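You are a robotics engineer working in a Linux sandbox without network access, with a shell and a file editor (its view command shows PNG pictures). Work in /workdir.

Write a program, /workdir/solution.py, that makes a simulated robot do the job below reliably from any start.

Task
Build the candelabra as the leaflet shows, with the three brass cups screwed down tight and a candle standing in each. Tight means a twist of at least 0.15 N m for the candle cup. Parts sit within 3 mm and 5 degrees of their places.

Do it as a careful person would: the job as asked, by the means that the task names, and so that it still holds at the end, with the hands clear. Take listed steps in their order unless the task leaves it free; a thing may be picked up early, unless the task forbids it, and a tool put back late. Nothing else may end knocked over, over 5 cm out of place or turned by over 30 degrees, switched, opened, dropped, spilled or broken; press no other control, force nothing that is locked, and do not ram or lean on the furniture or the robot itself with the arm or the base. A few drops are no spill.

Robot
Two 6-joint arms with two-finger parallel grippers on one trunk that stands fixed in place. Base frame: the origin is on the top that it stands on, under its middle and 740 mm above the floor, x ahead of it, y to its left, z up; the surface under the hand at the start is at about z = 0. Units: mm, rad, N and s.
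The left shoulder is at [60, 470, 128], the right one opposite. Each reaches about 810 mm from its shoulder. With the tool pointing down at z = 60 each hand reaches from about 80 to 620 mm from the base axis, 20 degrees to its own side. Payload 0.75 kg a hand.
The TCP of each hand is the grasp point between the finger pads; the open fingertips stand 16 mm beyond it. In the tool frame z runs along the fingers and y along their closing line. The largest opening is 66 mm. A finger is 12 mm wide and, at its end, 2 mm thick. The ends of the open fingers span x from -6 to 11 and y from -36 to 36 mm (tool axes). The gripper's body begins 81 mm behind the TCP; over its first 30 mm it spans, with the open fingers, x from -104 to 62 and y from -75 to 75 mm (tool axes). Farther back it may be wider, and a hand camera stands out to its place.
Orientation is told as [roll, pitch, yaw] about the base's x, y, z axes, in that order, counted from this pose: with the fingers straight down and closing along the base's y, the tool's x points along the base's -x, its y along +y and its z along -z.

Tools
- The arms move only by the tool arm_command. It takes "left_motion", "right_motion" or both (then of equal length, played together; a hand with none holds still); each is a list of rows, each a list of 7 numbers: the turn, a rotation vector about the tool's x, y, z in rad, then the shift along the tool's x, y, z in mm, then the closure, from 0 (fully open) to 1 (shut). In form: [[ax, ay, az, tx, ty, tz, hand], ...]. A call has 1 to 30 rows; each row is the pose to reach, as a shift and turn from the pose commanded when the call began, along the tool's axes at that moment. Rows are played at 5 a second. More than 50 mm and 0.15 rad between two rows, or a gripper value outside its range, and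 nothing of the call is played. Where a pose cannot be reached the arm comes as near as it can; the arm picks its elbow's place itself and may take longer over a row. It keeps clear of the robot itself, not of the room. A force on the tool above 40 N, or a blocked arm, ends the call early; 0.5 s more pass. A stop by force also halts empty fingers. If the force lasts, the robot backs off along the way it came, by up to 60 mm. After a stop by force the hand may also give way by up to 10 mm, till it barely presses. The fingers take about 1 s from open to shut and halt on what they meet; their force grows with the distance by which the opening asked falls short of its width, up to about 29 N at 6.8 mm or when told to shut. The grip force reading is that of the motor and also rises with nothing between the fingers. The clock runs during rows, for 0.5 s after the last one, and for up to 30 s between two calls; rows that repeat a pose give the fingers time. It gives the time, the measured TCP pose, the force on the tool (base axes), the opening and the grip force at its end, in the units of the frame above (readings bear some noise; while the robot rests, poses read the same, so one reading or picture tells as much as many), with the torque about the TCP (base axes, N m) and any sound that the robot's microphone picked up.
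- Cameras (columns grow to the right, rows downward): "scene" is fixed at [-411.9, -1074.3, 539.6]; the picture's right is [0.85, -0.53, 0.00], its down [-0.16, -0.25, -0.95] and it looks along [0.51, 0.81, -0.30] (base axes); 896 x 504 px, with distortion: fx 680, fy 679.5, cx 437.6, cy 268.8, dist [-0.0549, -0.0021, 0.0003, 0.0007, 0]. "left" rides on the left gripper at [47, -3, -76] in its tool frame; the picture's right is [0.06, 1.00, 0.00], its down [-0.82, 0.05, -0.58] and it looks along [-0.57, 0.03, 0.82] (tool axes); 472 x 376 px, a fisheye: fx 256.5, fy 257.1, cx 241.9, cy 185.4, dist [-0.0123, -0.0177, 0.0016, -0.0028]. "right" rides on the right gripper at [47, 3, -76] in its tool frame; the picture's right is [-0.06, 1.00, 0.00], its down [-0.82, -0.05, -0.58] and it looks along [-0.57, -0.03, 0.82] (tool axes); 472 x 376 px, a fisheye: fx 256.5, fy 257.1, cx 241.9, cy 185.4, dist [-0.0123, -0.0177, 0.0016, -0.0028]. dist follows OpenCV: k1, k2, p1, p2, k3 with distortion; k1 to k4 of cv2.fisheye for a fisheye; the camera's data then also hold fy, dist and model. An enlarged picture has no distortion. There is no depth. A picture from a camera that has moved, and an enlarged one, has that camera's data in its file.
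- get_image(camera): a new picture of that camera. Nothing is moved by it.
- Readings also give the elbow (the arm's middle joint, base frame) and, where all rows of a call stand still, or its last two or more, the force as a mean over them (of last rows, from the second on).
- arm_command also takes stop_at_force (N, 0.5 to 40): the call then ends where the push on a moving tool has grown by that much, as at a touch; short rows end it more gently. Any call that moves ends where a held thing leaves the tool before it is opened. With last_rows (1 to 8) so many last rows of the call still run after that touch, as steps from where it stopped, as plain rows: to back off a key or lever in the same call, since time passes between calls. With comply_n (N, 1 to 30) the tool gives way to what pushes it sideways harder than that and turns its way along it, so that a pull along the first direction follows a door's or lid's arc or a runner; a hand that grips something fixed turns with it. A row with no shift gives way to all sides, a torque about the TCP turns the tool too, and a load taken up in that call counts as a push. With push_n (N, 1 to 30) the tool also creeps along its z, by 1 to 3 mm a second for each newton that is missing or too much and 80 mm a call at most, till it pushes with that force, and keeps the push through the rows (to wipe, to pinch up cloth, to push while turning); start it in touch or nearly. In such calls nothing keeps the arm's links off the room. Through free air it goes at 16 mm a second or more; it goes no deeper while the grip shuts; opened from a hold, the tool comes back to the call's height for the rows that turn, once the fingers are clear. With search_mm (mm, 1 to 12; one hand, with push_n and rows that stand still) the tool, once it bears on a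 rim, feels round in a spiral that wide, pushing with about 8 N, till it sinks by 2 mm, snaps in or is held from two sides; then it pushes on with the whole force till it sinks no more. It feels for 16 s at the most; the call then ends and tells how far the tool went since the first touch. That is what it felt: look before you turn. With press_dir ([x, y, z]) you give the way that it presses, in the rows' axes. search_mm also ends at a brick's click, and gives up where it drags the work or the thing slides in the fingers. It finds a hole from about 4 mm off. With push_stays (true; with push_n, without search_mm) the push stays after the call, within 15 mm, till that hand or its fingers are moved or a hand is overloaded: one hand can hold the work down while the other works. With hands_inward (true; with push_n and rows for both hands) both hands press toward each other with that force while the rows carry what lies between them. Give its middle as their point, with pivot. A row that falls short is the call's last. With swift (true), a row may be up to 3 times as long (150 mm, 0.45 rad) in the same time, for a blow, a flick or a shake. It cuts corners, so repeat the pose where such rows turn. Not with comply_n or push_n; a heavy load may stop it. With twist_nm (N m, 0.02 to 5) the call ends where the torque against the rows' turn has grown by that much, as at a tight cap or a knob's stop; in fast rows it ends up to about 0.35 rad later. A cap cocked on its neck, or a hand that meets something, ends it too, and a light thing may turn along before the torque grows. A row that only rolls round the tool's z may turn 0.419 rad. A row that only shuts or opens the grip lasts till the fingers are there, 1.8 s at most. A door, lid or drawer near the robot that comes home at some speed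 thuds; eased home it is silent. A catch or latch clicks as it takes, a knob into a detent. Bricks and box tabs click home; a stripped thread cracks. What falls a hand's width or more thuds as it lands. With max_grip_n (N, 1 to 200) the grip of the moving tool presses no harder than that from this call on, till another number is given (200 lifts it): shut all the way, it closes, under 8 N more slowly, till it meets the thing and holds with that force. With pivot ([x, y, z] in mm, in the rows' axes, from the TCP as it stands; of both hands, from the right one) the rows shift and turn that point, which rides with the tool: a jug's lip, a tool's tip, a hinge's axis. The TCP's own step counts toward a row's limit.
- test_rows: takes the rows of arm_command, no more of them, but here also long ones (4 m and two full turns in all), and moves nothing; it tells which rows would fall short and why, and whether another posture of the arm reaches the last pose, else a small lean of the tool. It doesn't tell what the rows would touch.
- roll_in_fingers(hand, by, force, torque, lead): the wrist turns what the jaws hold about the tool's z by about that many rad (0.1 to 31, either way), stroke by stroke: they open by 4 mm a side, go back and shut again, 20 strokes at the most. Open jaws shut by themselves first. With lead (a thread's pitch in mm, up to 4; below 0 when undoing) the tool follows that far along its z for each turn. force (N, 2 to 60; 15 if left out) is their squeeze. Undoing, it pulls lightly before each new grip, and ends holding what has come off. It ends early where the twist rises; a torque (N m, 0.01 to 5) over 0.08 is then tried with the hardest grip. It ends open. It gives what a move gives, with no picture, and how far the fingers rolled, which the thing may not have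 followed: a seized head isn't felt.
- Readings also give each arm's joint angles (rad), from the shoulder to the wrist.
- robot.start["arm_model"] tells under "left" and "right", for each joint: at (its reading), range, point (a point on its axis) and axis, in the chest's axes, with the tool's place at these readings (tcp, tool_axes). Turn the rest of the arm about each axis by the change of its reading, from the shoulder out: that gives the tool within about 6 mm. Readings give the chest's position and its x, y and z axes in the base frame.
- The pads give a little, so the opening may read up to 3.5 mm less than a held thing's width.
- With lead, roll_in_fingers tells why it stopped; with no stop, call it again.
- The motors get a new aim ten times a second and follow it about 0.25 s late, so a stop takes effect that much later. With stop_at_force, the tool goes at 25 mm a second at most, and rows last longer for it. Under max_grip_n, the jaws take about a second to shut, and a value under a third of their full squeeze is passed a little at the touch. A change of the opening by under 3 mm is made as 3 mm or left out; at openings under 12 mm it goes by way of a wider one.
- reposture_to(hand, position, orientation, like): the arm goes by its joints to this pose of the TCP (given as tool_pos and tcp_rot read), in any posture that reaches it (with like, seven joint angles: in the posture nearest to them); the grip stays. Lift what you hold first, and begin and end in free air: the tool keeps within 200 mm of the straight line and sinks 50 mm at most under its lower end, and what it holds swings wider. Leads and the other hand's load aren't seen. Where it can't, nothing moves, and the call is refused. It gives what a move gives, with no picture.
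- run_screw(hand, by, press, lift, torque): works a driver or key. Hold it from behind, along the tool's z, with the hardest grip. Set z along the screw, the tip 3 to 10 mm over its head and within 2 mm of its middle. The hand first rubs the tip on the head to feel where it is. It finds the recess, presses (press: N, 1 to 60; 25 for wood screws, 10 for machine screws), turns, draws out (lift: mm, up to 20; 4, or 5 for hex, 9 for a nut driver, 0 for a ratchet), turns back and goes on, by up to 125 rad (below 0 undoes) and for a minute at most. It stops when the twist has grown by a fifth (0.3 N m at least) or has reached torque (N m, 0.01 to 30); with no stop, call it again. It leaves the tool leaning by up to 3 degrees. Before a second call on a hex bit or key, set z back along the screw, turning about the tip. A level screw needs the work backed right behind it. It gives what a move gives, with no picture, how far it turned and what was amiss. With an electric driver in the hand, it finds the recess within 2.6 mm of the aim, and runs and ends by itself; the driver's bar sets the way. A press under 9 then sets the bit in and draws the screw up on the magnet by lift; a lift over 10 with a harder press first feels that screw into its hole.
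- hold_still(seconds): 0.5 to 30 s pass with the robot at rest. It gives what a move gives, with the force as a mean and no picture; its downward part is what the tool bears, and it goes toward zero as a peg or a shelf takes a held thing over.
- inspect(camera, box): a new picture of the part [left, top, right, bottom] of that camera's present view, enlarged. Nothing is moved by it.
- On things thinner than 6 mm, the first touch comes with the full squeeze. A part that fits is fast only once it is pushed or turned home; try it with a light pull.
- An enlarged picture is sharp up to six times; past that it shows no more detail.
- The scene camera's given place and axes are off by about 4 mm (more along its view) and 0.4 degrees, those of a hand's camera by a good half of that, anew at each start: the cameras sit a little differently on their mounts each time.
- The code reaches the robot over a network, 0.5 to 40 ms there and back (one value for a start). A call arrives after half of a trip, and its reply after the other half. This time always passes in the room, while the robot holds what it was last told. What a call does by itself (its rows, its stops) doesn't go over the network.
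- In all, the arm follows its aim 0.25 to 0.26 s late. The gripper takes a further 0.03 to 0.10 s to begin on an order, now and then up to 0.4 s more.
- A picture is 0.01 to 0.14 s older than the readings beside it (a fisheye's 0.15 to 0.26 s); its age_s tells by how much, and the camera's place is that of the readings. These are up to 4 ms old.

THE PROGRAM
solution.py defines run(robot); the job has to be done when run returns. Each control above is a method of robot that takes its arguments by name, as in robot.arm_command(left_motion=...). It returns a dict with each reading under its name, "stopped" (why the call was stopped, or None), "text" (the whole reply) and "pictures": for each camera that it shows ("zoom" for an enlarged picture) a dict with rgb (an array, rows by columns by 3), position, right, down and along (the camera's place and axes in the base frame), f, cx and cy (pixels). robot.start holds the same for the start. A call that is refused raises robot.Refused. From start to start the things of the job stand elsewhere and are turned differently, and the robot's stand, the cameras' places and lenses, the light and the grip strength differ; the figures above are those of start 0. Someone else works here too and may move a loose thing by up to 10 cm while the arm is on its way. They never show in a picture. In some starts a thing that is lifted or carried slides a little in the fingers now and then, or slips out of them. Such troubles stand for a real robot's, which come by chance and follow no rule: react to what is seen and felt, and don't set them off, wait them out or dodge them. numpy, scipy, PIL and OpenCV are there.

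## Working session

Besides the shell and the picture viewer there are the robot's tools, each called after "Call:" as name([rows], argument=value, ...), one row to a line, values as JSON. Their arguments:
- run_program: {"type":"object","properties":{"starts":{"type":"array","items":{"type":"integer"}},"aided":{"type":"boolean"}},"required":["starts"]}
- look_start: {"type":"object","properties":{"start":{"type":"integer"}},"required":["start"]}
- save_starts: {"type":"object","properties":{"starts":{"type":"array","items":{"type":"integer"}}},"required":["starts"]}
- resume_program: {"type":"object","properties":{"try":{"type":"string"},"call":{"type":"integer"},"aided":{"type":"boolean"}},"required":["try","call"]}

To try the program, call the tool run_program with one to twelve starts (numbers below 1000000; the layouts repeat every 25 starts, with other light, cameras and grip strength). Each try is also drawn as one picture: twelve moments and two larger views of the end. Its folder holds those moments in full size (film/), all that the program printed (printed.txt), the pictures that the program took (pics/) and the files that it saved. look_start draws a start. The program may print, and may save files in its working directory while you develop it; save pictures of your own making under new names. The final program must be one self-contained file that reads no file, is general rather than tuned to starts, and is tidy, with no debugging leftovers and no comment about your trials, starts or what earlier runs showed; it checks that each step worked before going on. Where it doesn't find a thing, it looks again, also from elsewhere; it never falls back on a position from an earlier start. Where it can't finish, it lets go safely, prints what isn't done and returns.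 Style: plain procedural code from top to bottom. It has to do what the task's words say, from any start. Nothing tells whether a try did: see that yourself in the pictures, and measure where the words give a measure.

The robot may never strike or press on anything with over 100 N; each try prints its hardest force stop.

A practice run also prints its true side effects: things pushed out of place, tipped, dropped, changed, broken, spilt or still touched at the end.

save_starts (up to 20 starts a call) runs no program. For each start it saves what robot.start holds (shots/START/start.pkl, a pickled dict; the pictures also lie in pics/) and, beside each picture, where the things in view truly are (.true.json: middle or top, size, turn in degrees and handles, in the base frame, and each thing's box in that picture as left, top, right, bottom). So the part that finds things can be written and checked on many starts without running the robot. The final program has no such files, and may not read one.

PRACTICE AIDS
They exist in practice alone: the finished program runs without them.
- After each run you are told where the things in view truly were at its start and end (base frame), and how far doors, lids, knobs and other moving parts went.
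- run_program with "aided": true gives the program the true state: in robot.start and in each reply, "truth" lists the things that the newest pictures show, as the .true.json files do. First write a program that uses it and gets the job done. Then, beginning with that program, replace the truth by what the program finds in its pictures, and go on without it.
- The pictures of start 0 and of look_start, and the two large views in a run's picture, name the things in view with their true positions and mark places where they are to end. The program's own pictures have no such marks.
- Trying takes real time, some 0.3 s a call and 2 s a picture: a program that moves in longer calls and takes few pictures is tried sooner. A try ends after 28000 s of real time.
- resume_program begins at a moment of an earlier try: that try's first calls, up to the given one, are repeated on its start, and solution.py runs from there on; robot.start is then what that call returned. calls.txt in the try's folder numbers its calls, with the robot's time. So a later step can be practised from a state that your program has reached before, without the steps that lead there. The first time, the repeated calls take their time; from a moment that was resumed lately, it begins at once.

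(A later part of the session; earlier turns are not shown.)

```bash
cd /workdir; cat dev/p5.py dev/dbg.py dev/x1.py dev/x10.py dev/x9.py dev/lg.sh dev/ev.sh
```

```text
# ---------------------------------------------------------------- finding things

# How thick the trays are, how high a kind's underside lies while it waits, and by how many quarter turns
# it may be tipped over after a fall.
TRAY = 12
RESTS = {'foot': 0, 'stem': TRAY, 'collar': TRAY, 'arm': 40, 'pan': TRAY, 'cup': TRAY, 'candle': 8}
TIPPED = {'stem': (0, 1, 2), 'collar': (0, 1), 'arm': (1,), 'pan': (0, 2), 'cup': (0, 1, 2), 'candle': (0, 1)}
QUARTER = np.pi / 2


def point_of(frame, point):
    place, axes = pose_of(frame)
    return place + axes @ point


def ground_of(thing):
    place, axes = pose_of(thing)
    return place[2] + underside(thing['kind'], axes)


def quarters(thing):
    return round(np.arccos(np.clip(pose_of(thing)[1][2, 2], -1, 1)) / QUARTER)


def tipped(kind, heading, angle):
    """The axes of a thing whose top is tipped toward a heading; the brass arm lies flat."""
    return about_z(heading) @ about_y(angle) @ about_z(QUARTER * (kind == 'arm'))


def resting_poses(thing):
    """The usual ways in which a thing may rest: its axes and the height of its origin."""
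    kind = thing['kind']
    poses = [(about_z(yaw), RESTS[kind]) for yaw in np.arange(14) * np.pi / 14] if kind == 'arm' else []
    if not thing['astray']:
        return poses or [(thing['axes'] if kind == 'foot' else np.eye(3), RESTS[kind])]
    for count in TIPPED[kind]:
        headings = np.arange(0, 6.2, np.pi / (14 if kind in ('arm', 'candle') else 6)) if count == 1 else [0]
        poses += [(axes, 6 - underside(kind, axes)) for axes in (tipped(kind, heading, count * QUARTER) for heading in headings)]
    return poses


def overlaps(thing):
    """Whether a thing's believed place is taken by another thing."""
    middle, others = point_of(thing, middle_of(thing)), strangers(thing)
    if any(other['kind'] == thing['kind'] and np.linalg.norm(point_of(other, middle_of(other)) - middle) < 32 for other in others):
        return True
    return bool(others) and gaps(np.array([[*middle, 6]]), np.array(discs_of(None, others)))[0] < 0


def covered(hand, picture, thing):
    """Whether known things would hide much of a thing from the camera."""
    place, axes, _ = relative(thing, hand['camera'])
    alone, behind = (len(sample(picture, thing, place, axes, others)[0]) for others in ((), solids(hand['camera'], strangers(thing))))
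    return behind < 0.6 * alone


def candidates(hand, picture, thing, around):
    """Where in a picture a thing may rest, within 150 mm of a point: (score, place, axes), best first."""
    origin, view = pose_of(hand['camera'])
    spread = view.T @ np.diag([24, 24, 4]) ** 2 @ view
    poses, found = resting_poses(thing), []
    coarse = len(poses) > 2 or thing['kind'] == 'foot'
    finest, count, budget = (3, 2, 2500) if thing['kind'] == 'arm' else (2, 3, 5000) if coarse else (1, 5, 9000)
    for axes, height in poses:
        for offset in [(0, 0)] + [115 * about_z(k * np.pi / 3)[:2, 0] for k in range(6)]:
            place = np.array([*np.add(around, offset) - (axes @ middle_of(thing))[:2], height])
            samples = sample(picture, thing, view.T @ (place - origin), view.T @ axes)
            if len(samples[0]) > 25:
                shifts, scores = search(picture, samples, spread, finest, count, budget, 12)
                found += [(score, place + view @ shift, axes) for shift, score in zip(shifts, scores)]
    return sorted(found, key=lambda option: -option[0])


def suppose(hand, thing, place, axes):
    """Takes a thing to be roughly where the hand's camera has just shown it."""
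    settle(thing, None, place, axes, [1e-3] * 3 + [0.003, 0.003, 1e-3])
    tied = np.eye(len(state['cov']))
    tied[thing['at'].start + np.array([0, 1, 2, 5])] = np.linalg.solve(lever(place, np.eye(3)), slopes_of(hand['camera']))[[0, 1, 2, 5]]
    state['cov'] = tied @ state['cov'] @ tied.T
    loosen(thing, [3, 3, 8, 0, 0, 0], pose_of(hand['camera'])[1])
    tilt = 0.08 * thing['astray']
    loosen(thing, [0, 0, 0, tilt, tilt, 0.12 if thing['kind'] == 'arm' else tilt], about=place + axes @ middle_of(thing))


def rests_well(thing):
    """Tells whether a thing that was just seen stands as high as it should, and takes that height in."""
    place, height, sigma = thing['place'], RESTS[thing['kind']], 0.3 if thing['kind'] == 'foot' else 4
    if abs(place[2] - height) > 6 + sigma + 3 * np.sqrt(state['cov'][thing['at'], thing['at']][2, 2]):
        return False
    learn(thing, None, np.zeros(3), np.array([*place[:2], height]), thing['axes'], np.eye(1, 6, 2) / sigma)
    return True


def spot(hand, picture, thing, options):
    """Checks likely poses of a standing thing in enlarged pictures, and keeps the first that holds."""
    checked = []
    while options and options[0][0] > 0.3 and len(checked) < 6:
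        score = options[0][0]  #DEV
        _, place, axes = options.pop(0)
        if any(np.linalg.norm(place - other) < 12 and np.trace(axes.T @ turned) > 2.8 for other, turned in checked):
            continue
        suppose(hand, thing, place, axes)
        if not overlaps(thing) and not covered(hand, picture, thing):
            trace('note', f'try {thing["kind"]} {score:.2f} at {place.round()} {axes[:, 2]}')  #DEV
            checked.append((place, axes))
            if see(hand, thing) and not overlaps(thing) and not covered(hand, picture, thing) and rests_well(thing):
                return True
    return False


def blank_known(hand, picture):
    """Blanks out the things in a picture whose places are known."""
    clear = picture['clear'].astype(np.uint8)
    circle = np.array([about_z(angle)[:, 0] for angle in np.arange(0, 6.2, np.pi / 8)])
    for shape, origin, axes in solids(hand['camera'], things):
        for radius, *ends in shape['slabs']:
            rim = origin + np.vstack([circle * (radius + 2) + UP * height for height in ends]) @ axes.T
            if rim[:, 2].min() > 20:
                cv2.fillConvexPoly(clear, cv2.convexHull(np.int32(pixels(picture, rim))), 0)
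    picture.update(clear=clear > 0, fields={})


def any_poses(hand, picture, thing, middle, likely):
    """The likeliest poses, of all there are, of a thing that lies about at a middle point, perhaps with the likely axes."""
    kind, point, (origin, view) = thing['kind'], middle_of(thing), pose_of(hand['camera'])

    def scored(middle, axes, spread, finest):
        samples = sample(picture, thing, view.T @ (middle - axes @ point - origin), view.T @ axes)
        if len(samples[0]) < 25:
            return -1, middle, axes
        shifts, scores = search(picture, samples, view.T @ np.diag(spread) ** 2 @ view, finest, 1, 700)
        return scores[0], middle + view @ shifts[0], axes

    def resting(axes):
        return origin + (middle - origin) * (8 + (axes @ point)[2] - underside(kind, axes) - origin[2]) / (middle - origin)[2]

    def best_of(options, count):
        kept = []
        for score, middle, axes in sorted(options, key=lambda option: -option[0]):
            if all(axes[:, 2] @ other[:, 2] < 0.96 or kind == 'arm' and abs(axes[:, 0] @ other[:, 0]) < 0.98 for _, _, other in kept):
                kept.append((score, middle, axes))
        return kept[:count]

    if kind == 'arm':
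        every = [tipped(kind, heading, angle) for angle in (0.2, 0.6, 1.0, 1.3, 1.6, 2.0) for heading in np.arange(0, 6.2, np.pi / 14)]
    else:
        every = [tipped(kind, heading, angle) for angle in np.linspace(0, np.pi, 11)
                 for heading in np.linspace(0, 2 * np.pi, 1 + int(20 * np.sin(angle)), endpoint=False)]
    size = max(shape['radius'] + np.linalg.norm(offset) for shape, offset, _ in PARTS[kind])
    options = [scored(resting(axes), axes, [5 + size / 10, 5 + size / 10, 4], size / 20) for axes in every]
    ways = [np.zeros(3)] + [sign * way for way in np.eye(3)[:3 if kind == 'arm' else 2] for sign in (1, -1)]
    for step, count in ((0.16, 8), (0.11, 6), (0.06, 5)):
        options = [max((scored(middle, axes @ turn(step * way), [3, 3, 4], step * size / 5) for way in ways), key=lambda option: option[0])
                   for _, middle, axes in best_of(options, count)]
    options = [scored(resting(likely), likely, [5, 5, 2], 1)] + best_of(options, 4)
    options += [(score, middle, axes @ about_y(np.pi)) for score, middle, axes in options[:3] if kind in ('stem', 'candle', 'pan')]
    return [(middle - axes @ point, axes) for _, middle, axes in options]


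def examine(hand, thing, middle, likely):
    """Looks closely, and from two sides, for a thing that may lie in any way about at a middle point."""
    if not go_and_view(hand, middle, 260, 160, (0.4, 0, 0)):
        return False
    centre = (middle - pose_of(hand['camera'])[0]) @ pose_of(hand['camera'])[1]
    picture = take_picture(hand, centre + np.r_[np.eye(3), -np.eye(3)] * {'arm': 135, 'candle': 110, 'stem': 70}.get(thing['kind'], 50))
    if picture is None:
        return False
    trace('close', hand, picture, thing, middle)  #DEV
    blank_known(hand, picture)
    fits = [(0, None)]
    for place, axes in any_poses(hand, picture, thing, middle, likely):
        pose = (place + axes @ UP * 14, axes @ about_y(np.pi)) if thing['kind'] == 'collar' and axes[2, 2] < 0 else (place, axes)
        suppose(hand, thing, *pose)
        found = match(hand, picture, thing, middle_of(thing))
        trace('see', hand, thing, picture, found, False)  #DEV
        if found and found['share'] > 0.5:
            origin, view = pose_of(hand['camera'])
            fits.append((found['quality'], (origin + view @ (found['place'] - found['axes'] @ found['point']), view @ found['axes'])))
    quality, pose = max(fits, key=lambda fit: fit[0])
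    if quality < 0.4:
        return False
    suppose(hand, thing, *pose)
    if not see(hand, thing) or overlaps(thing) or not -15 < ground_of(thing) < 50:
        return False
    middle = point_of(thing, middle_of(thing))
    return any(go_and_view(hand, middle, 260, 160, wish) and see(hand, thing) for wish in ((-0.5, 0.3, 0), (0, 0.5, 0)))


def spot_fallen(hand, thing, options):
    """Examines the likeliest places of a thing that has fallen."""
    middles, obstacles = [], np.array(fixtures())
    for score, place, axes in options:
        middle = place + axes @ middle_of(thing)
        if score > 0.35 and len(middles) < 2 and all(np.linalg.norm((middle - other)[:2]) > 40 for other in middles) \
                and gaps(np.array([[*middle[:2], 45, 0]]), obstacles)[0] > -12:
            trace('note', f'examine {thing["kind"]} {score:.2f} at {middle.round()} {axes[:, 2]}')  #DEV
            middles.append(middle)
            if examine(hand, thing, middle, axes):
                return True
    return False


def wide_picture(hand, station):
    origin, view = pose_of(hand['camera'])
    ring = [np.array([*station, 30]) + about_z(angle)[:, 0] * 210 for angle in np.arange(0, 6.2, np.pi / 4)]
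    return take_picture(hand, (np.array(ring) - origin) @ view)


def near(point, reach):
    return [thing for thing in things if thing['on'] is None and np.linalg.norm((pose_of(thing)[0] - point)[:2]) < reach]


def survey(hand, wanted, stations):
    """Looks from one station after another, and from either side in turn, until all wanted things are found."""
    side = np.sign(SHOULDERS[hand['side']][1])
    for number, station in enumerate(stations):
        if all(map(known, wanted)):
            return
        if not go_and_view(hand, np.array([*station, 0.0]), 370, 290, (0.5 * side * (-1) ** number, -0.2, 0)):
            continue
        picture, options = wide_picture(hand, station), {}
        trace('wide', hand, picture, station)  #DEV
        for thing in wanted:
            if picture and not known(thing):
                thing['sunk'] = 30 if thing['kind'] == 'candle' and not thing['astray'] else -99
                if thing['astray']:
                    blank_known(hand, picture)
                if thing['kind'] not in options:
                    options[thing['kind']] = candidates(hand, picture, thing, station)
                likely = options[thing['kind']]
                if spot_fallen(hand, thing, likely) if thing['astray'] else spot(hand, picture, thing, likely):
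                    things.append(thing)
    for thing in wanted:
        if not known(thing):
            raise Stuck('the %s was not found' % thing['kind'])


def around(point):
    """Stations from which to search round a point, the near ones first."""
    offsets = [(0, 0), (0, 0), (0, 130), (0, -130), (130, 0), (-130, 0), (130, 220), (130, -220), (-100, 220), (-100, -220), (0, 0)]
    return [np.add(point[:2], offset) for offset in offsets]


def find_again(hand, thing):
    """Searches round the place where a thing was last believed to be."""
    (place, axes), middle = pose_of(thing), point_of(thing, middle_of(thing))
    go_and_view(hand, middle * [1, 1, 0], 370, 290, (0, -0.2, 0))
    forget(thing)
    try:
        survey(hand, [thing], around(middle)[:None if thing['astray'] or thing['kind'] == 'foot' else 2])
    except Stuck:
        settle(thing, None, place, axes, [30, 30, 5, 0.01, 0.01, 0.1])
        lose(thing)
        raise


def calibrate(hand, point, floor, wishes):
    """Looks at the things round a point from several postures, which shows how the arm differs from its readings."""
    for wish in wishes:
        if go_and_view(hand, point, 250, floor, wish):
            for thing in near(point, 140):
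                see(hand, thing)


def note_board(thing, along, size, ahead, pegs):
    """Adds the board on which a thing waits, and its pegs (forward, sideways, radius, height), to the obstacles."""
    mark, axes = new_thing(thing['kind']), about_z(np.arctan(-along[0] / along[1]))
    settle(mark, thing, np.zeros(3), np.eye(3), [1e-3] * 6)
    hand_over(mark, None)
    table = -UP * RESTS[thing['kind']]
    rows = [block(table + axes[:, 0] * ahead, axes, size[0] + 3, size[1] + 3, -50, size[2])]
    rows += [disc(table + axes @ [x, y, 0], UP, radius + 2.5, 0, top) for x, y, radius, top in pegs]
    state['fixtures'] += [(mark, row) for row in rows]


def note_boards(arm, cups, candles):
    """Notes the two trays, whose pegs hardly show against the wood, and the candles' holder."""
    cups, candles = (sorted(group, key=lambda thing: thing['place'][1]) for group in (cups, candles))
    note_board(cups[1], cups[2]['place'] - cups[0]['place'], (160, 250, TRAY), -43,
               [(x, y, 3.5, 23) for x in (0, -84) for y in (-85, 0, 85)])
    note_board(arm, arm['axes'][:, 0], (150, 230, TRAY), -38, [(0, 0, 9, 40), (0, 0, 3.5, 58), (-75, 60, 3.5, 26), (-75, -50, 3.5, 23)])
    note_board(candles[1], candles[2]['place'] - candles[0]['place'], (46, 186, 30), 0, [])


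def note_leaflet(hand, cups):
    """Keeps the hands off the leaflet, which leans back behind the cups; where its lower edge doesn't show, right behind them."""
    nearest = max(cup['place'][0] for cup in cups) + 45
    station, edge = (nearest + 90, 370), []
    picture = go_and_view(hand, np.array([*station, 0]), 370, 290, (0, -0.1, 0)) and wide_picture(hand, station)
    trace('wide', hand, picture, station)  #DEV
    origin, view = pose_of(hand['camera'])
    for y in range(260, 481, 20) if picture else ():
        line = np.linspace([nearest, y, 0], [nearest + 260, y, 0], 131)
        seen, index = in_view(picture, pixels(picture, (line - origin) @ view))
        paper = np.convolve(seen & (picture['colours'][index[:, 1], index[:, 0], 1] > 0.5), np.ones(3), 'same') == 3
        first = np.argmax(paper | ~seen)
        if paper[first]:
            edge.append(line[first])
    x, y = np.transpose(edge)[:2] if len(edge) > 4 else (np.full(2, nearest + 10), np.arange(2))
    slope = np.clip(theilslopes(x, y)[0], -0.4, 0.4)
    front, face = np.array([min(x + slope * (410 - y)) - 10, 410, 0]), about_z(-np.arctan(slope)) @ about_y(0.33)
    trace('note', 'leaflet', len(edge), front, -90 - np.degrees(np.arctan(slope)), [t for t in DEV['truth'] or () if t['name'] == 'leaflet'])  #DEV
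    state['fixtures'].append((None, block(front + 40 * face[:, 0], face, 80, 570 * np.hypot(1, slope), -30, 285)))


# ---------------------------------------------------------------- DEV
import pickle
np.set_printoptions(precision=1, suppress=True, linewidth=200)
LOG = open('log.txt', 'w', buffering=1)


def log(*a):
    print(*a, file=LOG)


DEV = dict(n=0, wide=[], follow=[], views=[], pics=True, truth=None, t=0, calls=0, last=0)
NAMES = {'candelabra foot': ('foot', 83), 'china stem': ('stem', 37.5), 'brass collar': ('collar', 7), 'brass arm': ('arm', 2), 'drip pan': ('pan', 6.5), 'candle cup': ('cup', 18), 'dinner candle': ('candle', 70)}


def truth_of(thing):
    place, axes = pose_of(thing)
    best = None
    for t in DEV['truth'] or []:
        if NAMES.get(t['name'], (0,))[0] == thing['kind']:
            d = place + axes[:, 2] * NAMES[t['name']][1] - t['centre']
            if best is None or np.linalg.norm(d) < np.linalg.norm(best[0]):
                best = d, t
    return '' if best is None else f" err{best[0]} true{best[1]['centre']} tilt{best[1].get('tilt')}/{np.degrees(np.arccos(np.clip(axes[2, 2], -1, 1))):.0f} yaw{best[1].get('yaw')}"


def trace(what, *a):
    if what == 'note':
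        log(f"[{DEV['t']:.0f}]", *a)
    if what == 'sent':
        hand, reply = a
        DEV['t'] = reply['t']
        DEV.setdefault('keys', set(reply))
        new = [k for k in set(reply) - DEV['keys'] if not any(w in k for w in ('mean', 'joints allow', 'stopped in', 'truth', 'pictures', 'stops so far', 'out of reach'))]
        if new:
            log('NEWKEY', {k: str(reply[k])[:80] for k in new})
        if reply['stopped'] or not reply['text'].startswith('t:'):
            log(f"[{DEV['t']:.0f}] !!", reply['stopped'], '|', reply['text'].split('t: ')[0][:400])
    if what == 'rolled':
        hand = a[0]
        r, side = hand['reply'], hand['side']
        log(f"[{DEV['t']:.0f}] rolled q5 {hand['joints'][5]:.2f} tcp{pose_of(hand)[0]} aim-read{hand['aim'][0] - r[side + '_tool_pos']} F{r[side + '_ft_force']} tw{twist(hand, 1):.2f} gap{hand['gap']} grip{r[side + '_grip_force']}")
    if what == 'follow':
        hand, goal, cmd, way, touching = a
        DEV['follow'].append((hand['side'], DEV['t'], goal, cmd, way, hand['joints'].copy(), touching, len(carried(hand))))
    if what == 'wide':
        hand, picture, station = a
        DEV['wide'].append(dict(side=hand['side'], tint=hand['tint'], camera=pose_of(hand['camera']), station=station, truth=DEV['truth'], others=[(o['kind'], *pose_of(o)) for o in things],
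                                pic=dict(f=picture['f'], cx=picture['cx'], cy=picture['cy'], png=cv2.imencode('.png', picture['rgb'])[1])))
    if what == 'close':
        hand, picture, thing, middle = a
        DEV.setdefault('close', []).append(dict(side=hand['side'], tint=hand['tint'], camera=pose_of(hand['camera']), middle=middle, kind=thing['kind'], truth=DEV['truth'], n=DEV['n'],
                                others=[(o['kind'], *pose_of(o)) for o in things],
                                pic=dict(f=picture['f'], cx=picture['cx'], cy=picture['cy'], png=cv2.imencode('.png', picture['rgb'])[1])))
    if what == 'see':
        hand, thing, picture, found, good = a
        DEV['n'] += 1
        place, axes = pose_of(thing)
        s = f"[{DEV['t']:.0f}]  see#{DEV['n']} {hand['side'][0]} {thing['kind']} {'ok' if good else 'NO'}"
        if found:
            s += f" q{found['quality']:.2f} s{found['surprise']:.0f} sh{found['share']:.1f} mv{found['move'][:3]}{np.degrees(found['move'][3:])} d{np.linalg.norm(found['place']):.0f}"
        log(s + truth_of(thing))
        if picture and DEV['pics']:
            im = picture['rgb'].copy()
            im[~picture['clear']] = im[~picture['clear']] // 2 + np.uint8([0, 0, 40])
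            for u, h in zip(found['at'], found['hits']) if found else ():
                cv2.circle(im, tuple(np.int32(u * 16)), 14, (0, 255, 0) if h > .5 else (255, 0, 0), -1, cv2.LINE_AA, 4)
            cv2.imwrite(f"v{DEV['n']:03d}.jpg", im[::-1, ::-1, ::-1])
            if found:
                DEV['views'].append(dict(n=DEV['n'], kind=thing['kind'], side=hand['side'], held=thing['on'] is hand, good=good, tint=hand['tint'], sunk=thing['sunk'],
                                         pic=dict(f=picture['f'], cx=picture['cx'], cy=picture['cy'], png=cv2.imencode('.png', picture['rgb'])[1]),
                                         place=found['place'] - found['axes'] @ found['point'], axes=found['axes'], quality=found['quality'],
                                         others=[(o['kind'], *relative(o, hand['camera'])[:2]) for o in things if o is not thing]))


class Spy:
    def __init__(self, robot):
        self.robot, self.start, self.Refused = robot, robot.start, robot.Refused
        DEV['truth'] = robot.start.get('truth')

    def __getattr__(self, name):
        def call(**k):
            r = getattr(self.robot, name)(**k)
            DEV['calls'] += 1
            DEV['last'] = r.get('t')
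            if r.get('truth'):
                DEV['truth'] = r['truth']
            return r
        return call


def dev_save():
    pickle.dump(dict(follow=DEV['follow'], views=DEV['views'], wide=DEV['wide'], close=DEV.get('close')), open('dev.pkl', 'wb'))
    for side, hand in hands.items():
        log(side, 'offsets', hand['error'][:6] * 1e3, hand['error'][12:], 'cam', hand['camera']['place'] - hand['mount'][0])
    for thing in things:
        place, axes = pose_of(thing)
        log(thing['kind'], place, np.degrees(axes[:2, 2]))


def checkpoint(label):
    state['robot'].hold_still(seconds=0.5)
    log(f"=== {label}: call {DEV['calls']} t {DEV['last']}")
    pickle.dump((label, {k: v for k, v in state.items() if k != 'robot'}, hands, things, DEV['calls'], DEV['truth']), open(f"ck_{DEV['last']:.1f}.pkl", 'wb'))


def restore(robot):
    import glob
    import os
    if robot.start['t'] < 1:
        return None
    path = max(glob.glob(f"/workdir/runs/*/ck_{robot.start['t']:.1f}.pkl"), key=os.path.getmtime)
    label, s, h, t, DEV['calls'], truth = pickle.load(open(path, 'rb'))
    state.update(s, robot=Spy(robot)); hands.update(h); things[:] = t
    DEV['truth'] = truth
    log('restored', path, label)
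    return label


def run(robot):
    label = restore(robot)
    if label is None:
        begin(Spy(robot))
        state['kit'] = [new_thing(k) for k in ['foot', 'stem', 'collar', 'arm'] + ['pan'] * 3 + ['cup'] * 3 + ['candle'] * 3]
    left, right = hands['left'], hands['right']
    kit = state['kit']
    (foot, stem, collar, arm), pans, cups, candles = kit[:4], kit[4:7], kit[7:10], kit[10:]
    state['foot'] = foot

    def s_find():
        find_kit(foot, stem, collar, arm, pans, cups, candles)
        place_foot(foot)

    def s_stack():
        fit_part(right, stem, foot, UP * 34, 132)
        fit_part(right, collar, foot, UP * 109, 57)
        fit_part(right, arm, foot, UP * 123, 43, [about_z(ARM_YAW), about_z(ARM_YAW + np.pi)])

    def s_pans():
        for host, seat in ((foot, UP * 153), (arm, STUDS[0]), (arm, STUDS[1])):
            fit_part(left, next_of(pans), host, seat, 13)

    def s_cups():
        for host, seat in ((foot, UP * 153), (arm, STUDS[0]), (arm, STUDS[1])):
            fit_part(left, next_of(cups), host, seat + UP * 5.4, 7.6)

    def s_candles():
        for cup in sorted(cups, key=lambda t: -np.linalg.norm(pose_of(t)[0] - SHOULDERS['right'])):
            fit_part(right, next_of(candles), cup, UP * 15, 21)
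        for candle in candles:
            if candle['fitted']:
                fit_part(right, candle, candle['on'], UP * 15, 21)

    steps = [s_find, s_stack, s_pans, s_cups, s_candles]
    try:
        for step in steps[[s.__name__ for s in steps].index(label) if label else 0:]:
            if step.__name__ != label:
                checkpoint(step.__name__)
            step()
        print('DONE')
    except Exception as trouble:
        import traceback
        log(traceback.format_exc())
        print('FAILED', step.__name__, repr(trouble))
    finally:
        dev_save()
    clear_hands()


def run(robot):
    """the belief is turned as if the candelabra had spun while the middle cup was tightened"""
    restore(robot)
    left, right = hands['left'], hands['right']
    kit = state['kit']
    (foot, stem, collar, arm), pans, cups, candles = kit[:4], kit[4:7], kit[7:10], kit[10:]
    plain = tighten
    count = []

    def spinning(hand):
        best = plain(hand)
        if not count:
            foot['axes'] = about_z(0.4) @ foot['axes']
            log(f"[{DEV['t']:.0f}] SPUN")
        count.append(1)
        return best

    globals().update(tighten=spinning)
    try:
        fit_part(left, next_of(cups), foot, UP * 158.4, 7.6)
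        log('arm yaw', np.degrees(np.arctan2(*pose_of(arm)[1][1::-1, 0])))
        cup = next_of(cups)
        seat = STUDS[0] + UP * 5.4
        fetch(left, cup, [(point_of(arm, seat), axes) for axes in SPINS], 37.6)
        lower_onto(left, cup, arm, seat, 7.6, SPINS)
        print('DONE')
    except Exception as trouble:
        import traceback
        log(traceback.format_exc())
        print('FAILED', repr(trouble))
    finally:
        dev_save()


_roll = roll


def roll(hand, angle, **options):
    done = _roll(hand, angle, **options)
    if angle < 0.05:
        trace('rolled', hand)
    return done


DEV['pics'] = False
#!/bin/bash
# lg.sh run from to [width]: log lines of a time span
awk -v a=$2 -v b=$3 '{t=$1; gsub(/[^0-9]/,"",t); if (substr($1,1,1)=="[") last=t+0; if (last>=a && last<=b) print}' runs/$1/log.txt | grep -v "  home" | sed -E 's/([0-9]\.[0-9])[0-9]{4,}/\1/g; s/\.0([],])/\1/g' | cut -c1-${4:-170}
#!/bin/bash
# ev.sh run [from to]: events of a run
grep -E 'DROP|TROUBLE|GAVE|examine|grip |placed|!!|NEWKEY|leaflet|Error|FAILED|RETRY' runs/$1/log.txt | awk -v a=${2:-0} -v b=${3:-99999} '{t=$1; gsub(/[^0-9]/,"",t); if (substr($1,1,1)=="[") last=t+0; if (last>=a && last<=b) print}' | sed -E 's/\[\{.name.: .leaflet., //; s/.size.*yaw/yaw/; s/, .tilt.*//; s/([0-9]\.[0-9])[0-9]{4,}/\1/g' | cut -c1-${4:-130} | uniq -s 6
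```

```bash
cd /workdir; cat > solution.py <<'EOF'


def run(robot):
    r = robot.hold_still(seconds=0.5)
    print('t', r['t'], 'F', r['left_ft_force'], 'T', r['left_torque'], 'gap', r['left_finger_gap'], 'q', r['left_joint angles'], r['left_tool_pos'], r['left_tcp_rot'])
    r = robot.get_image(camera='left')
    for t in r.get('truth') or []:
        print(t['name'], t['centre'], t.get('yaw'), t.get('tilt'))
EOF
sed -n 300,440p <(cat dev/p1.py dev/p2.py dev/p3.py)
```

```text
def loosen(thing, sigmas, axes=np.eye(3), about=None):
    """Allows for an unseen shift and turn of a thing, along axes and about a point in the frame of what carries it."""
    spread = lever(np.zeros(3) if about is None else about - thing['place'], axes) * sigmas
    state['cov'][thing['at'], thing['at']] += spread @ spread.T


def settle(thing, on, place, axes, sigmas):
    """Says anew where a thing is, forgetting what was known of it."""
    thing.update(on=on, place=np.array(place, float), axes=axes)
    state['cov'][thing['at']] = 0
    state['cov'][:, thing['at']] = 0
    loosen(thing, sigmas)


def hand_over(thing, on):
    """From now on the thing moves with another carrier."""
    place, axes, slopes = relative(thing, on)
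    change = np.eye(len(state['cov']))
    change[thing['at']] = slopes
    state['cov'] = change @ state['cov'] @ change.T
    thing.update(on=on, place=place, axes=axes)


def new_thing(kind):
    return enlist(dict(kind=kind, on=None, place=np.zeros(3), axes=np.eye(3), sunk=-99, fitted=False, astray=False), [1.0] * 6)


def known(thing):
    return any(other is thing for other in things)


def forget(thing):
    things[:] = [other for other in things if other is not thing]


def lose(thing):
    """Notes that a thing is somewhere below where it was last, lying in any way unless it is the foot."""
    hand_over(thing, None)
    forget(thing)
    thing['astray'] = thing['kind'] != 'foot'


def part_of(frame, whole):
    return frame is not None and (frame is whole or part_of(frame.get('on'), whole))


def strangers(thing):
    return [other for other in things if not part_of(other, thing)]


def wandering(hand):
    return np.arange(hand['at'].start + 6, hand['at'].start + 12)


def doubt_posture(hand, sigma):
    state['cov'][wandering(hand), wandering(hand)] += sigma ** 2


def note_joints(hand, q):
    keep = np.exp(-np.linalg.norm(q - hand['joints']) / 0.6 - 0.003)
    state['cov'][wandering(hand)] *= keep
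    state['cov'][:, wandering(hand)] *= keep
    doubt_posture(hand, WANDER * np.sqrt(1 - keep ** 2))
    hand['error'][6:12] *= keep
    hand['joints'] = q


def read_pose(reply, side):
    return np.array(reply[side + '_tool_pos']), Rotation.from_euler('xyz', reply[side + '_tcp_rot']).as_matrix() @ DOWN


def read_joints(reply, side):
    return np.array(reply[side + '_joint angles'])[[0, 1, 3, 4, 5, 6]] * MIRRORS[side]


def camera_axes(picture):
    return np.array([picture['right'], picture['down'], picture['along']], float).T


def white_balance(rgb):
    """The factors that give the table's wood its usual colour."""
    red, green, blue = rgb.reshape(-1, 3).T.astype(float)
    wood = (red > 70) & (red < 245) & (blue < 0.75 * red)
    return np.array([1, 0.725, 0.47]) / [np.median(part[wood] / red[wood]) for part in (red, green, blue)]


def begin(robot):
    state.clear()
    state.update(robot=robot, cov=np.zeros((0, 0)), entries=[], fixtures=[], working=None)
    things.clear()
    for side in SHOULDERS:
        place, axes = read_pose(robot.start, side)
        picture = robot.start['pictures'][side]
        hand = hands[side] = dict(side=side, joints=read_joints(robot.start, side), error=np.zeros(15), lens=picture,
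                                  mount=(axes.T @ (picture['position'] - place), axes.T @ camera_axes(picture)),
                                  tint=white_balance(picture['rgb']), aim=(place + 6 * UP, axes), closure=0.0,
                                  gap=robot.start[side + '_finger_gap'], reply=robot.start)
        enlist(hand, [0.018, 0.012, 0.015, 0.08, 0.03, 0.05] + [WANDER] * 6 + [4.0, 4.0, 2.5])
        hand['camera'] = enlist(dict(on=hand, place=hand['mount'][0], axes=hand['mount'][1]), [1.8] * 3 + [0.004] * 3)


# ---------------------------------------------------------------- seeing

def pixels(picture, points):
    return points[..., :2] / np.maximum(points[..., 2:], 1.0) * picture['f'] + [picture['cx'] - 0.25, picture['cy'] - 0.25]


def prepare(hand, picture):
    """Adds to a picture its colours, the robot's own dark parts and a copy in which a change of material outweighs a shadow."""
    rgb = cv2.GaussianBlur(picture['rgb'].astype(np.float32), (0, 0), 0.8) * hand['tint'].astype(np.float32)
    lit = rgb[::4, ::4, 1]
    rgb *= 115 / np.clip(np.percentile(lit[lit >= min(55, lit.max())], 50), 80, 160)
    red, green, blue = np.moveaxis(rgb + 4, 2, 0)
    cold = blue / green
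    dark = (red < 80) & (cold > 0.7) & (cold < 1.15) & (blue < 1.1 * red)
    dark = cv2.morphologyEx(dark.astype(np.uint8), cv2.MORPH_OPEN, np.ones((9, 9), np.uint8))
    picture['clear'] = cv2.dilate(dark, np.ones((7, 7), np.uint8)) == 0
    gleam = np.minimum((green - 140) / 25, (0.9 - cold) / 0.05)
    picture['colours'] = np.clip(np.dstack([np.maximum((0.64 - cold) / 0.07, gleam), (cold - 0.75) / 0.1, (cold - 0.95) / 0.1]), 0, 1)
    picture['plain'] = rgb @ np.array([[0.3, 0.5, 0.1], [-0.8, 0, 1.45], [-0.8, 1.1, 0]], np.float32).T
    picture['fields'] = {}
    return picture


def take_picture(hand, points):
    """An enlarged picture of some points (in the camera's frame), or None where they are out of view."""
    lens = hand['lens']
    aside = np.linalg.norm(points[:, :2], axis=1, keepdims=True)
    at = unit(points[:, :2]) * np.arctan2(aside, points[:, 2:]) * lens['f'] + [lens['cx'], lens['cy']]
    size = np.array(lens['rgb'].shape[1::-1])
    low, high = np.clip(at.min(0), 0, size), np.clip(at.max(0), 0, size)
    if (high - low).min() < 15:
        return None
    time.sleep(max(0.0, state.pop('unsettled', 0.0)))
    picture = state['robot'].inspect(camera=hand['side'], box=[*map(float, low), *map(float, high)])['pictures']['zoom']
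    axes = camera_axes(picture) @ hand['mount'][1].T
    q = solve(hand['side'], picture['position'] - axes @ hand['mount'][0], axes, hand['joints'])
    if q is not None and np.abs(q - hand['joints']).max() < 0.05:
        note_joints(hand, q)
```

Call:
resume_program(try="051_start144", call=397, aided=true)

```text
start 144: the program ran to its end; ended at 499 s after 2 calls; force stops 0; side effects: cand cup is still touched; picture: runs/052_start144/film.png
truly, at the start (base frame, mm): candelabra foot middle [224.0, 141.0, 83.0], turned -126.0 degrees; china stem middle [195.0, -200.0, 50.0], turned 180.0 degrees; brass collar middle [214.0, -325.0, 19.0], turned 169.0 degrees; brass arm middle [270.0, -260.0, 42.0], turned -90.0 degrees; drip pan middle [198.0, 485.0, 19.0], turned 180.0 degrees; dinner candle middle [365.0, -235.0, 78.0], turned 180.0 degrees; drip pan middle [222.0, 383.0, 19.0], turned 178.0 degrees; dinner candle middle [365.0, -295.0, 78.0], turned 180.0 degrees; drip pan middle [198.0, 315.0, 19.0], turned 180.0 degrees; dinner candle middle [365.0, -355.0, 78.0], turned 180.0 degrees; candle cup middle [282.0, 485.0, 30.0], turned 180.0 degrees; candle cup middle [282.0, 400.0, 30.0], turned 180.0 degrees; candle cup middle [282.0, 315.0, 30.0], turned 180.0 degrees; leaflet middle [484.0, 345.0, 133.0], turned -105.0 degrees
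truly, at the end (base frame, mm): candelabra foot middle [249.0, 38.0, 83.0], turned -148.0 degrees; china stem middle [249.0, 37.0, 72.0], turned -123.0 degrees; brass collar middle [250.0, 38.0, 116.0], turned -63.0 degrees; brass arm middle [249.0, 38.0, 125.0], turned 26.0 degrees; drip pan middle [329.0, 77.0, 144.0], turned 56.0 degrees; dinner candle middle [365.0, -235.0, 78.0], turned 180.0 degrees; drip pan middle [169.0, -1.0, 144.0], turned 91.0 degrees; dinner candle middle [365.0, -295.0, 78.0], turned 180.0 degrees; drip pan middle [249.0, 38.0, 160.0], turned 160.0 degrees; dinner candle middle [365.0, -355.0, 78.0], turned 180.0 degrees; candle cup middle [282.0, 485.0, 30.0], turned 180.0 degrees; candle cup middle [282.0, 400.0, 30.0], turned 180.0 degrees; candle cup middle [249.0, 38.0, 179.0], turned -45.0 degrees; leaflet middle [484.0, 345.0, 133.0], turned -105.0 degrees
t 499.1 F [-0.7, 1.2, -2.2] T [-0.02, 0.05, 0.0] gap 28.0 q [1.121, 0.428, 0.0, 1.08, 0.047, 1.7, -2.552] [253.5, 46.9, 196.0] [0.002, -0.08, 2.606]
candelabra foot [249.0, 38.0, 83.0] -148.0 0
china stem [249.0, 37.0, 72.0] -123.0 0
brass collar [250.0, 38.0, 116.0] -63.0 0
brass arm [249.0, 38.0, 125.0] 26.0 0
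drip pan [329.0, 77.0, 144.0] 56.0 0
dinner candle [365.0, -235.0, 78.0] 180.0 0
drip pan [169.0, -1.0, 144.0] 91.0 0
dinner candle [365.0, -295.0, 78.0] 180.0 0
drip pan [249.0, 38.0, 160.0] 160.0 0
dinner candle [365.0, -355.0, 78.0] 180.0 0
candle cup [282.0, 485.0, 30.0] 180.0 0
candle cup [282.0, 400.0, 30.0] 180.0 0
candle cup [249.0, 38.0, 179.0] -45.0 0
leaflet [484.0, 345.0, 133.0] -105.0 0
```

```bash
cd /workdir; cp dev/final_v4.py solution.py; cat dev/pm.py; python3 dev/pm.py 051_start144 385 397 520; grep -h "caught" runs/*/log.txt | awk '{print}' | sed -E 's/.*caught//' | tail -120 | tr '\n' ' '
```

```text
import glob,sys
sys.path.insert(0,'/workdir/dev')
from PIL import Image, ImageDraw
run,a,b=sys.argv[1],int(sys.argv[2]),int(sys.argv[3])
fs=sorted(glob.glob(f'/workdir/runs/{run}/pics/*_zoom.png'),key=lambda f:int(f.split('/')[-1].split('_')[0]))
calls=[l.split() for l in open(f'/workdir/runs/{run}/calls.txt')]
ins=[int(c[0]) for c in calls if c[3]=='inspect']
sel=[(n,f) for n,f in zip(ins,fs) if a<=n<=b]
w=int(sys.argv[4]) if len(sys.argv)>4 else 250
cols=1500//w
M=Image.new('RGB',(w*cols,w*((len(sel)+cols-1)//cols)))
for k,(n,f) in enumerate(sel):
    im=Image.open(f).convert('RGB'); im.thumbnail((w,w),Image.LANCZOS)
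    M.paste(im,((k%cols)*w,(k//cols)*w)); ImageDraw.Draw(M).text(((k%cols)*w+3,(k//cols)*w+3),f'call {n}',fill=(0,255,0))
M.save('/tmp/pm.png')
 [0.5 0.1 2.9]  [0.2 0.3 2.7]  [-0.4  0.3  3. ]  [ 1.6 -0.6  4.2]  [-0.6  1.6  4.3]  [-0.5  2.3  4.4]  [ 0.  -1.3  4. ]  [1.2 0.2 3.9]  [ 1.3 -2.8  4.3]  [ 0.8 -1.5  4.1]  [ 0.5 -1.4  4.1]  [ 0.8 -1.2  4.1]  [ 0.2 -1.5  4.2]  [ 1.2 -0.9  3.9]  [0.2 1.7 4.2]  [-1.4  1.   4.9]  [ 1.3 -0.2  3.8]  [-0.8  1.2  3.8]  [-1.   0.3  4.1]  [ 1.1 -1.   3.8]  [ 0.6 -1.9  3.6]  [ 0.8 -1.4  4.4]  [ 0.6 -1.1  4.5]  [-0.4  1.6  4.1]  [-0.9  1.6  4.3]  [ 1.3 -0.1  4. ]  [-0.4  1.6  4. ]  [-0.8  1.7  4.7]  [ 0.9 -0.8  3.8]  [ 0.4 -2.5  4.4]  [ 0.6 -1.   4.4]  [1.3 0.1 3.7]  [-1.6  1.   3.9]  [-0.8  4.5  4.7]  [ 0.3 -1.1  4.3]  [ 1.  -1.3  4. ]  [ 0.5 -1.3  4.1]  [ 0.7 -1.   3.9]  [ 0.9 -2.8  3.8]  [ 0.2 -1.6  4.3]  [ 1.2 -0.2  4. ]  [-0.1  1.5  4. ]  [-1.   1.8  4.2]  [ 1.3 -0.6  4. ]  [-0.7  1.7  4.1]  [-0.7  1.9  4.9]  [ 0.9 -0.8  3.8]  [-0.6  1.4  4.2]  [ 1.5 -0.   3.8]  [ 1.4 -3.7  4.5]  [ 2.1 -0.8  5.1]  [0.3 2.1 0.6]  [-1.9  0.2 -0.4]  [ 1.7 -1.3  3.7]  [-1.1  1.   4.8]  [-0.7  1.8  3.9]  [ 0.7 -1.1  4.2]  [-0.6  1.2  4.5]  [ 1.3 -0.7  3.7]  [ 1.3 -1.7  4.6]  [ 1.5 -0.4  3.9]  [-0.4  1.5  4. ]  [-0.6  2.8  4.2]  [ 0.8 -0.9  3.9]  [-0.8  1.6  4. ]  [-1.   0.7  4. ]  [ 1.2 -0.7  3.8]  [-0.3  1.5  4.1]  [-1.4  2.9  5. ]  [ 1.  -0.9  3.9]  [ 1.1 -2.4  4.4]  [ 0.8 -1.2  4. ]  [ 1.  -1.   4.1]  [-0.5  1.6  4.2]  [-1.   3.4  4.6]  [ 0.8 -1.1  3.9]  [ 1.4 -3.   3.8]  [ 0.6 -1.4  4.3]  [ 1.  -0.5  3.7]  [ 0.8 -1.9  4.4]  [-0.1 -1.4  4. ]  [ 1.  -0.6  3.7]  [-0.7  1.7  4.1]  [-1.2  0.8  4.8]  [ 1.3 -0.2  4.1]  [-1.4  0.7  3.5]  [-0.6  1.8  4.9]  [ 1.4 -0.   3.5]  [-1.   1.4  4.1]  [-1.6  2.8  5.1]  [ 0.9 -0.4  3.8]  [-0.2  1.7  4.2]  [-0.3  2.2  3.7]  [1.1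 0.3 2.9]  [-0.3  1.3  4. ]  [-1.2  2.3  4.4]  [ 1.2 -0.3  4.1]  [-0.8  1.3  4. ]  [-0.9  2.2  4.6]  [1.4 0.4 4.2]  [-1.1  1.6  4.4]  [-1.2  2.1  4.8]  [ 1.3 -0.2  3.9]  [-0.5  1.3  3.8]  [-1.1  2.5  4.6]  [ 1.3 -1.   3.9]  [ 0.8 -3.   4.7]  [ 0.6 -1.2  4.5]  [0.6 1.6 3.9]  [-0.7  1.5  4.6]  [-0.9  1.1  4.2]  [ 1.4 -0.8  3.8]  [1.  1.  3.8]  [ 1.2 -1.   3.9]  [1.  1.1 3.9] 
```

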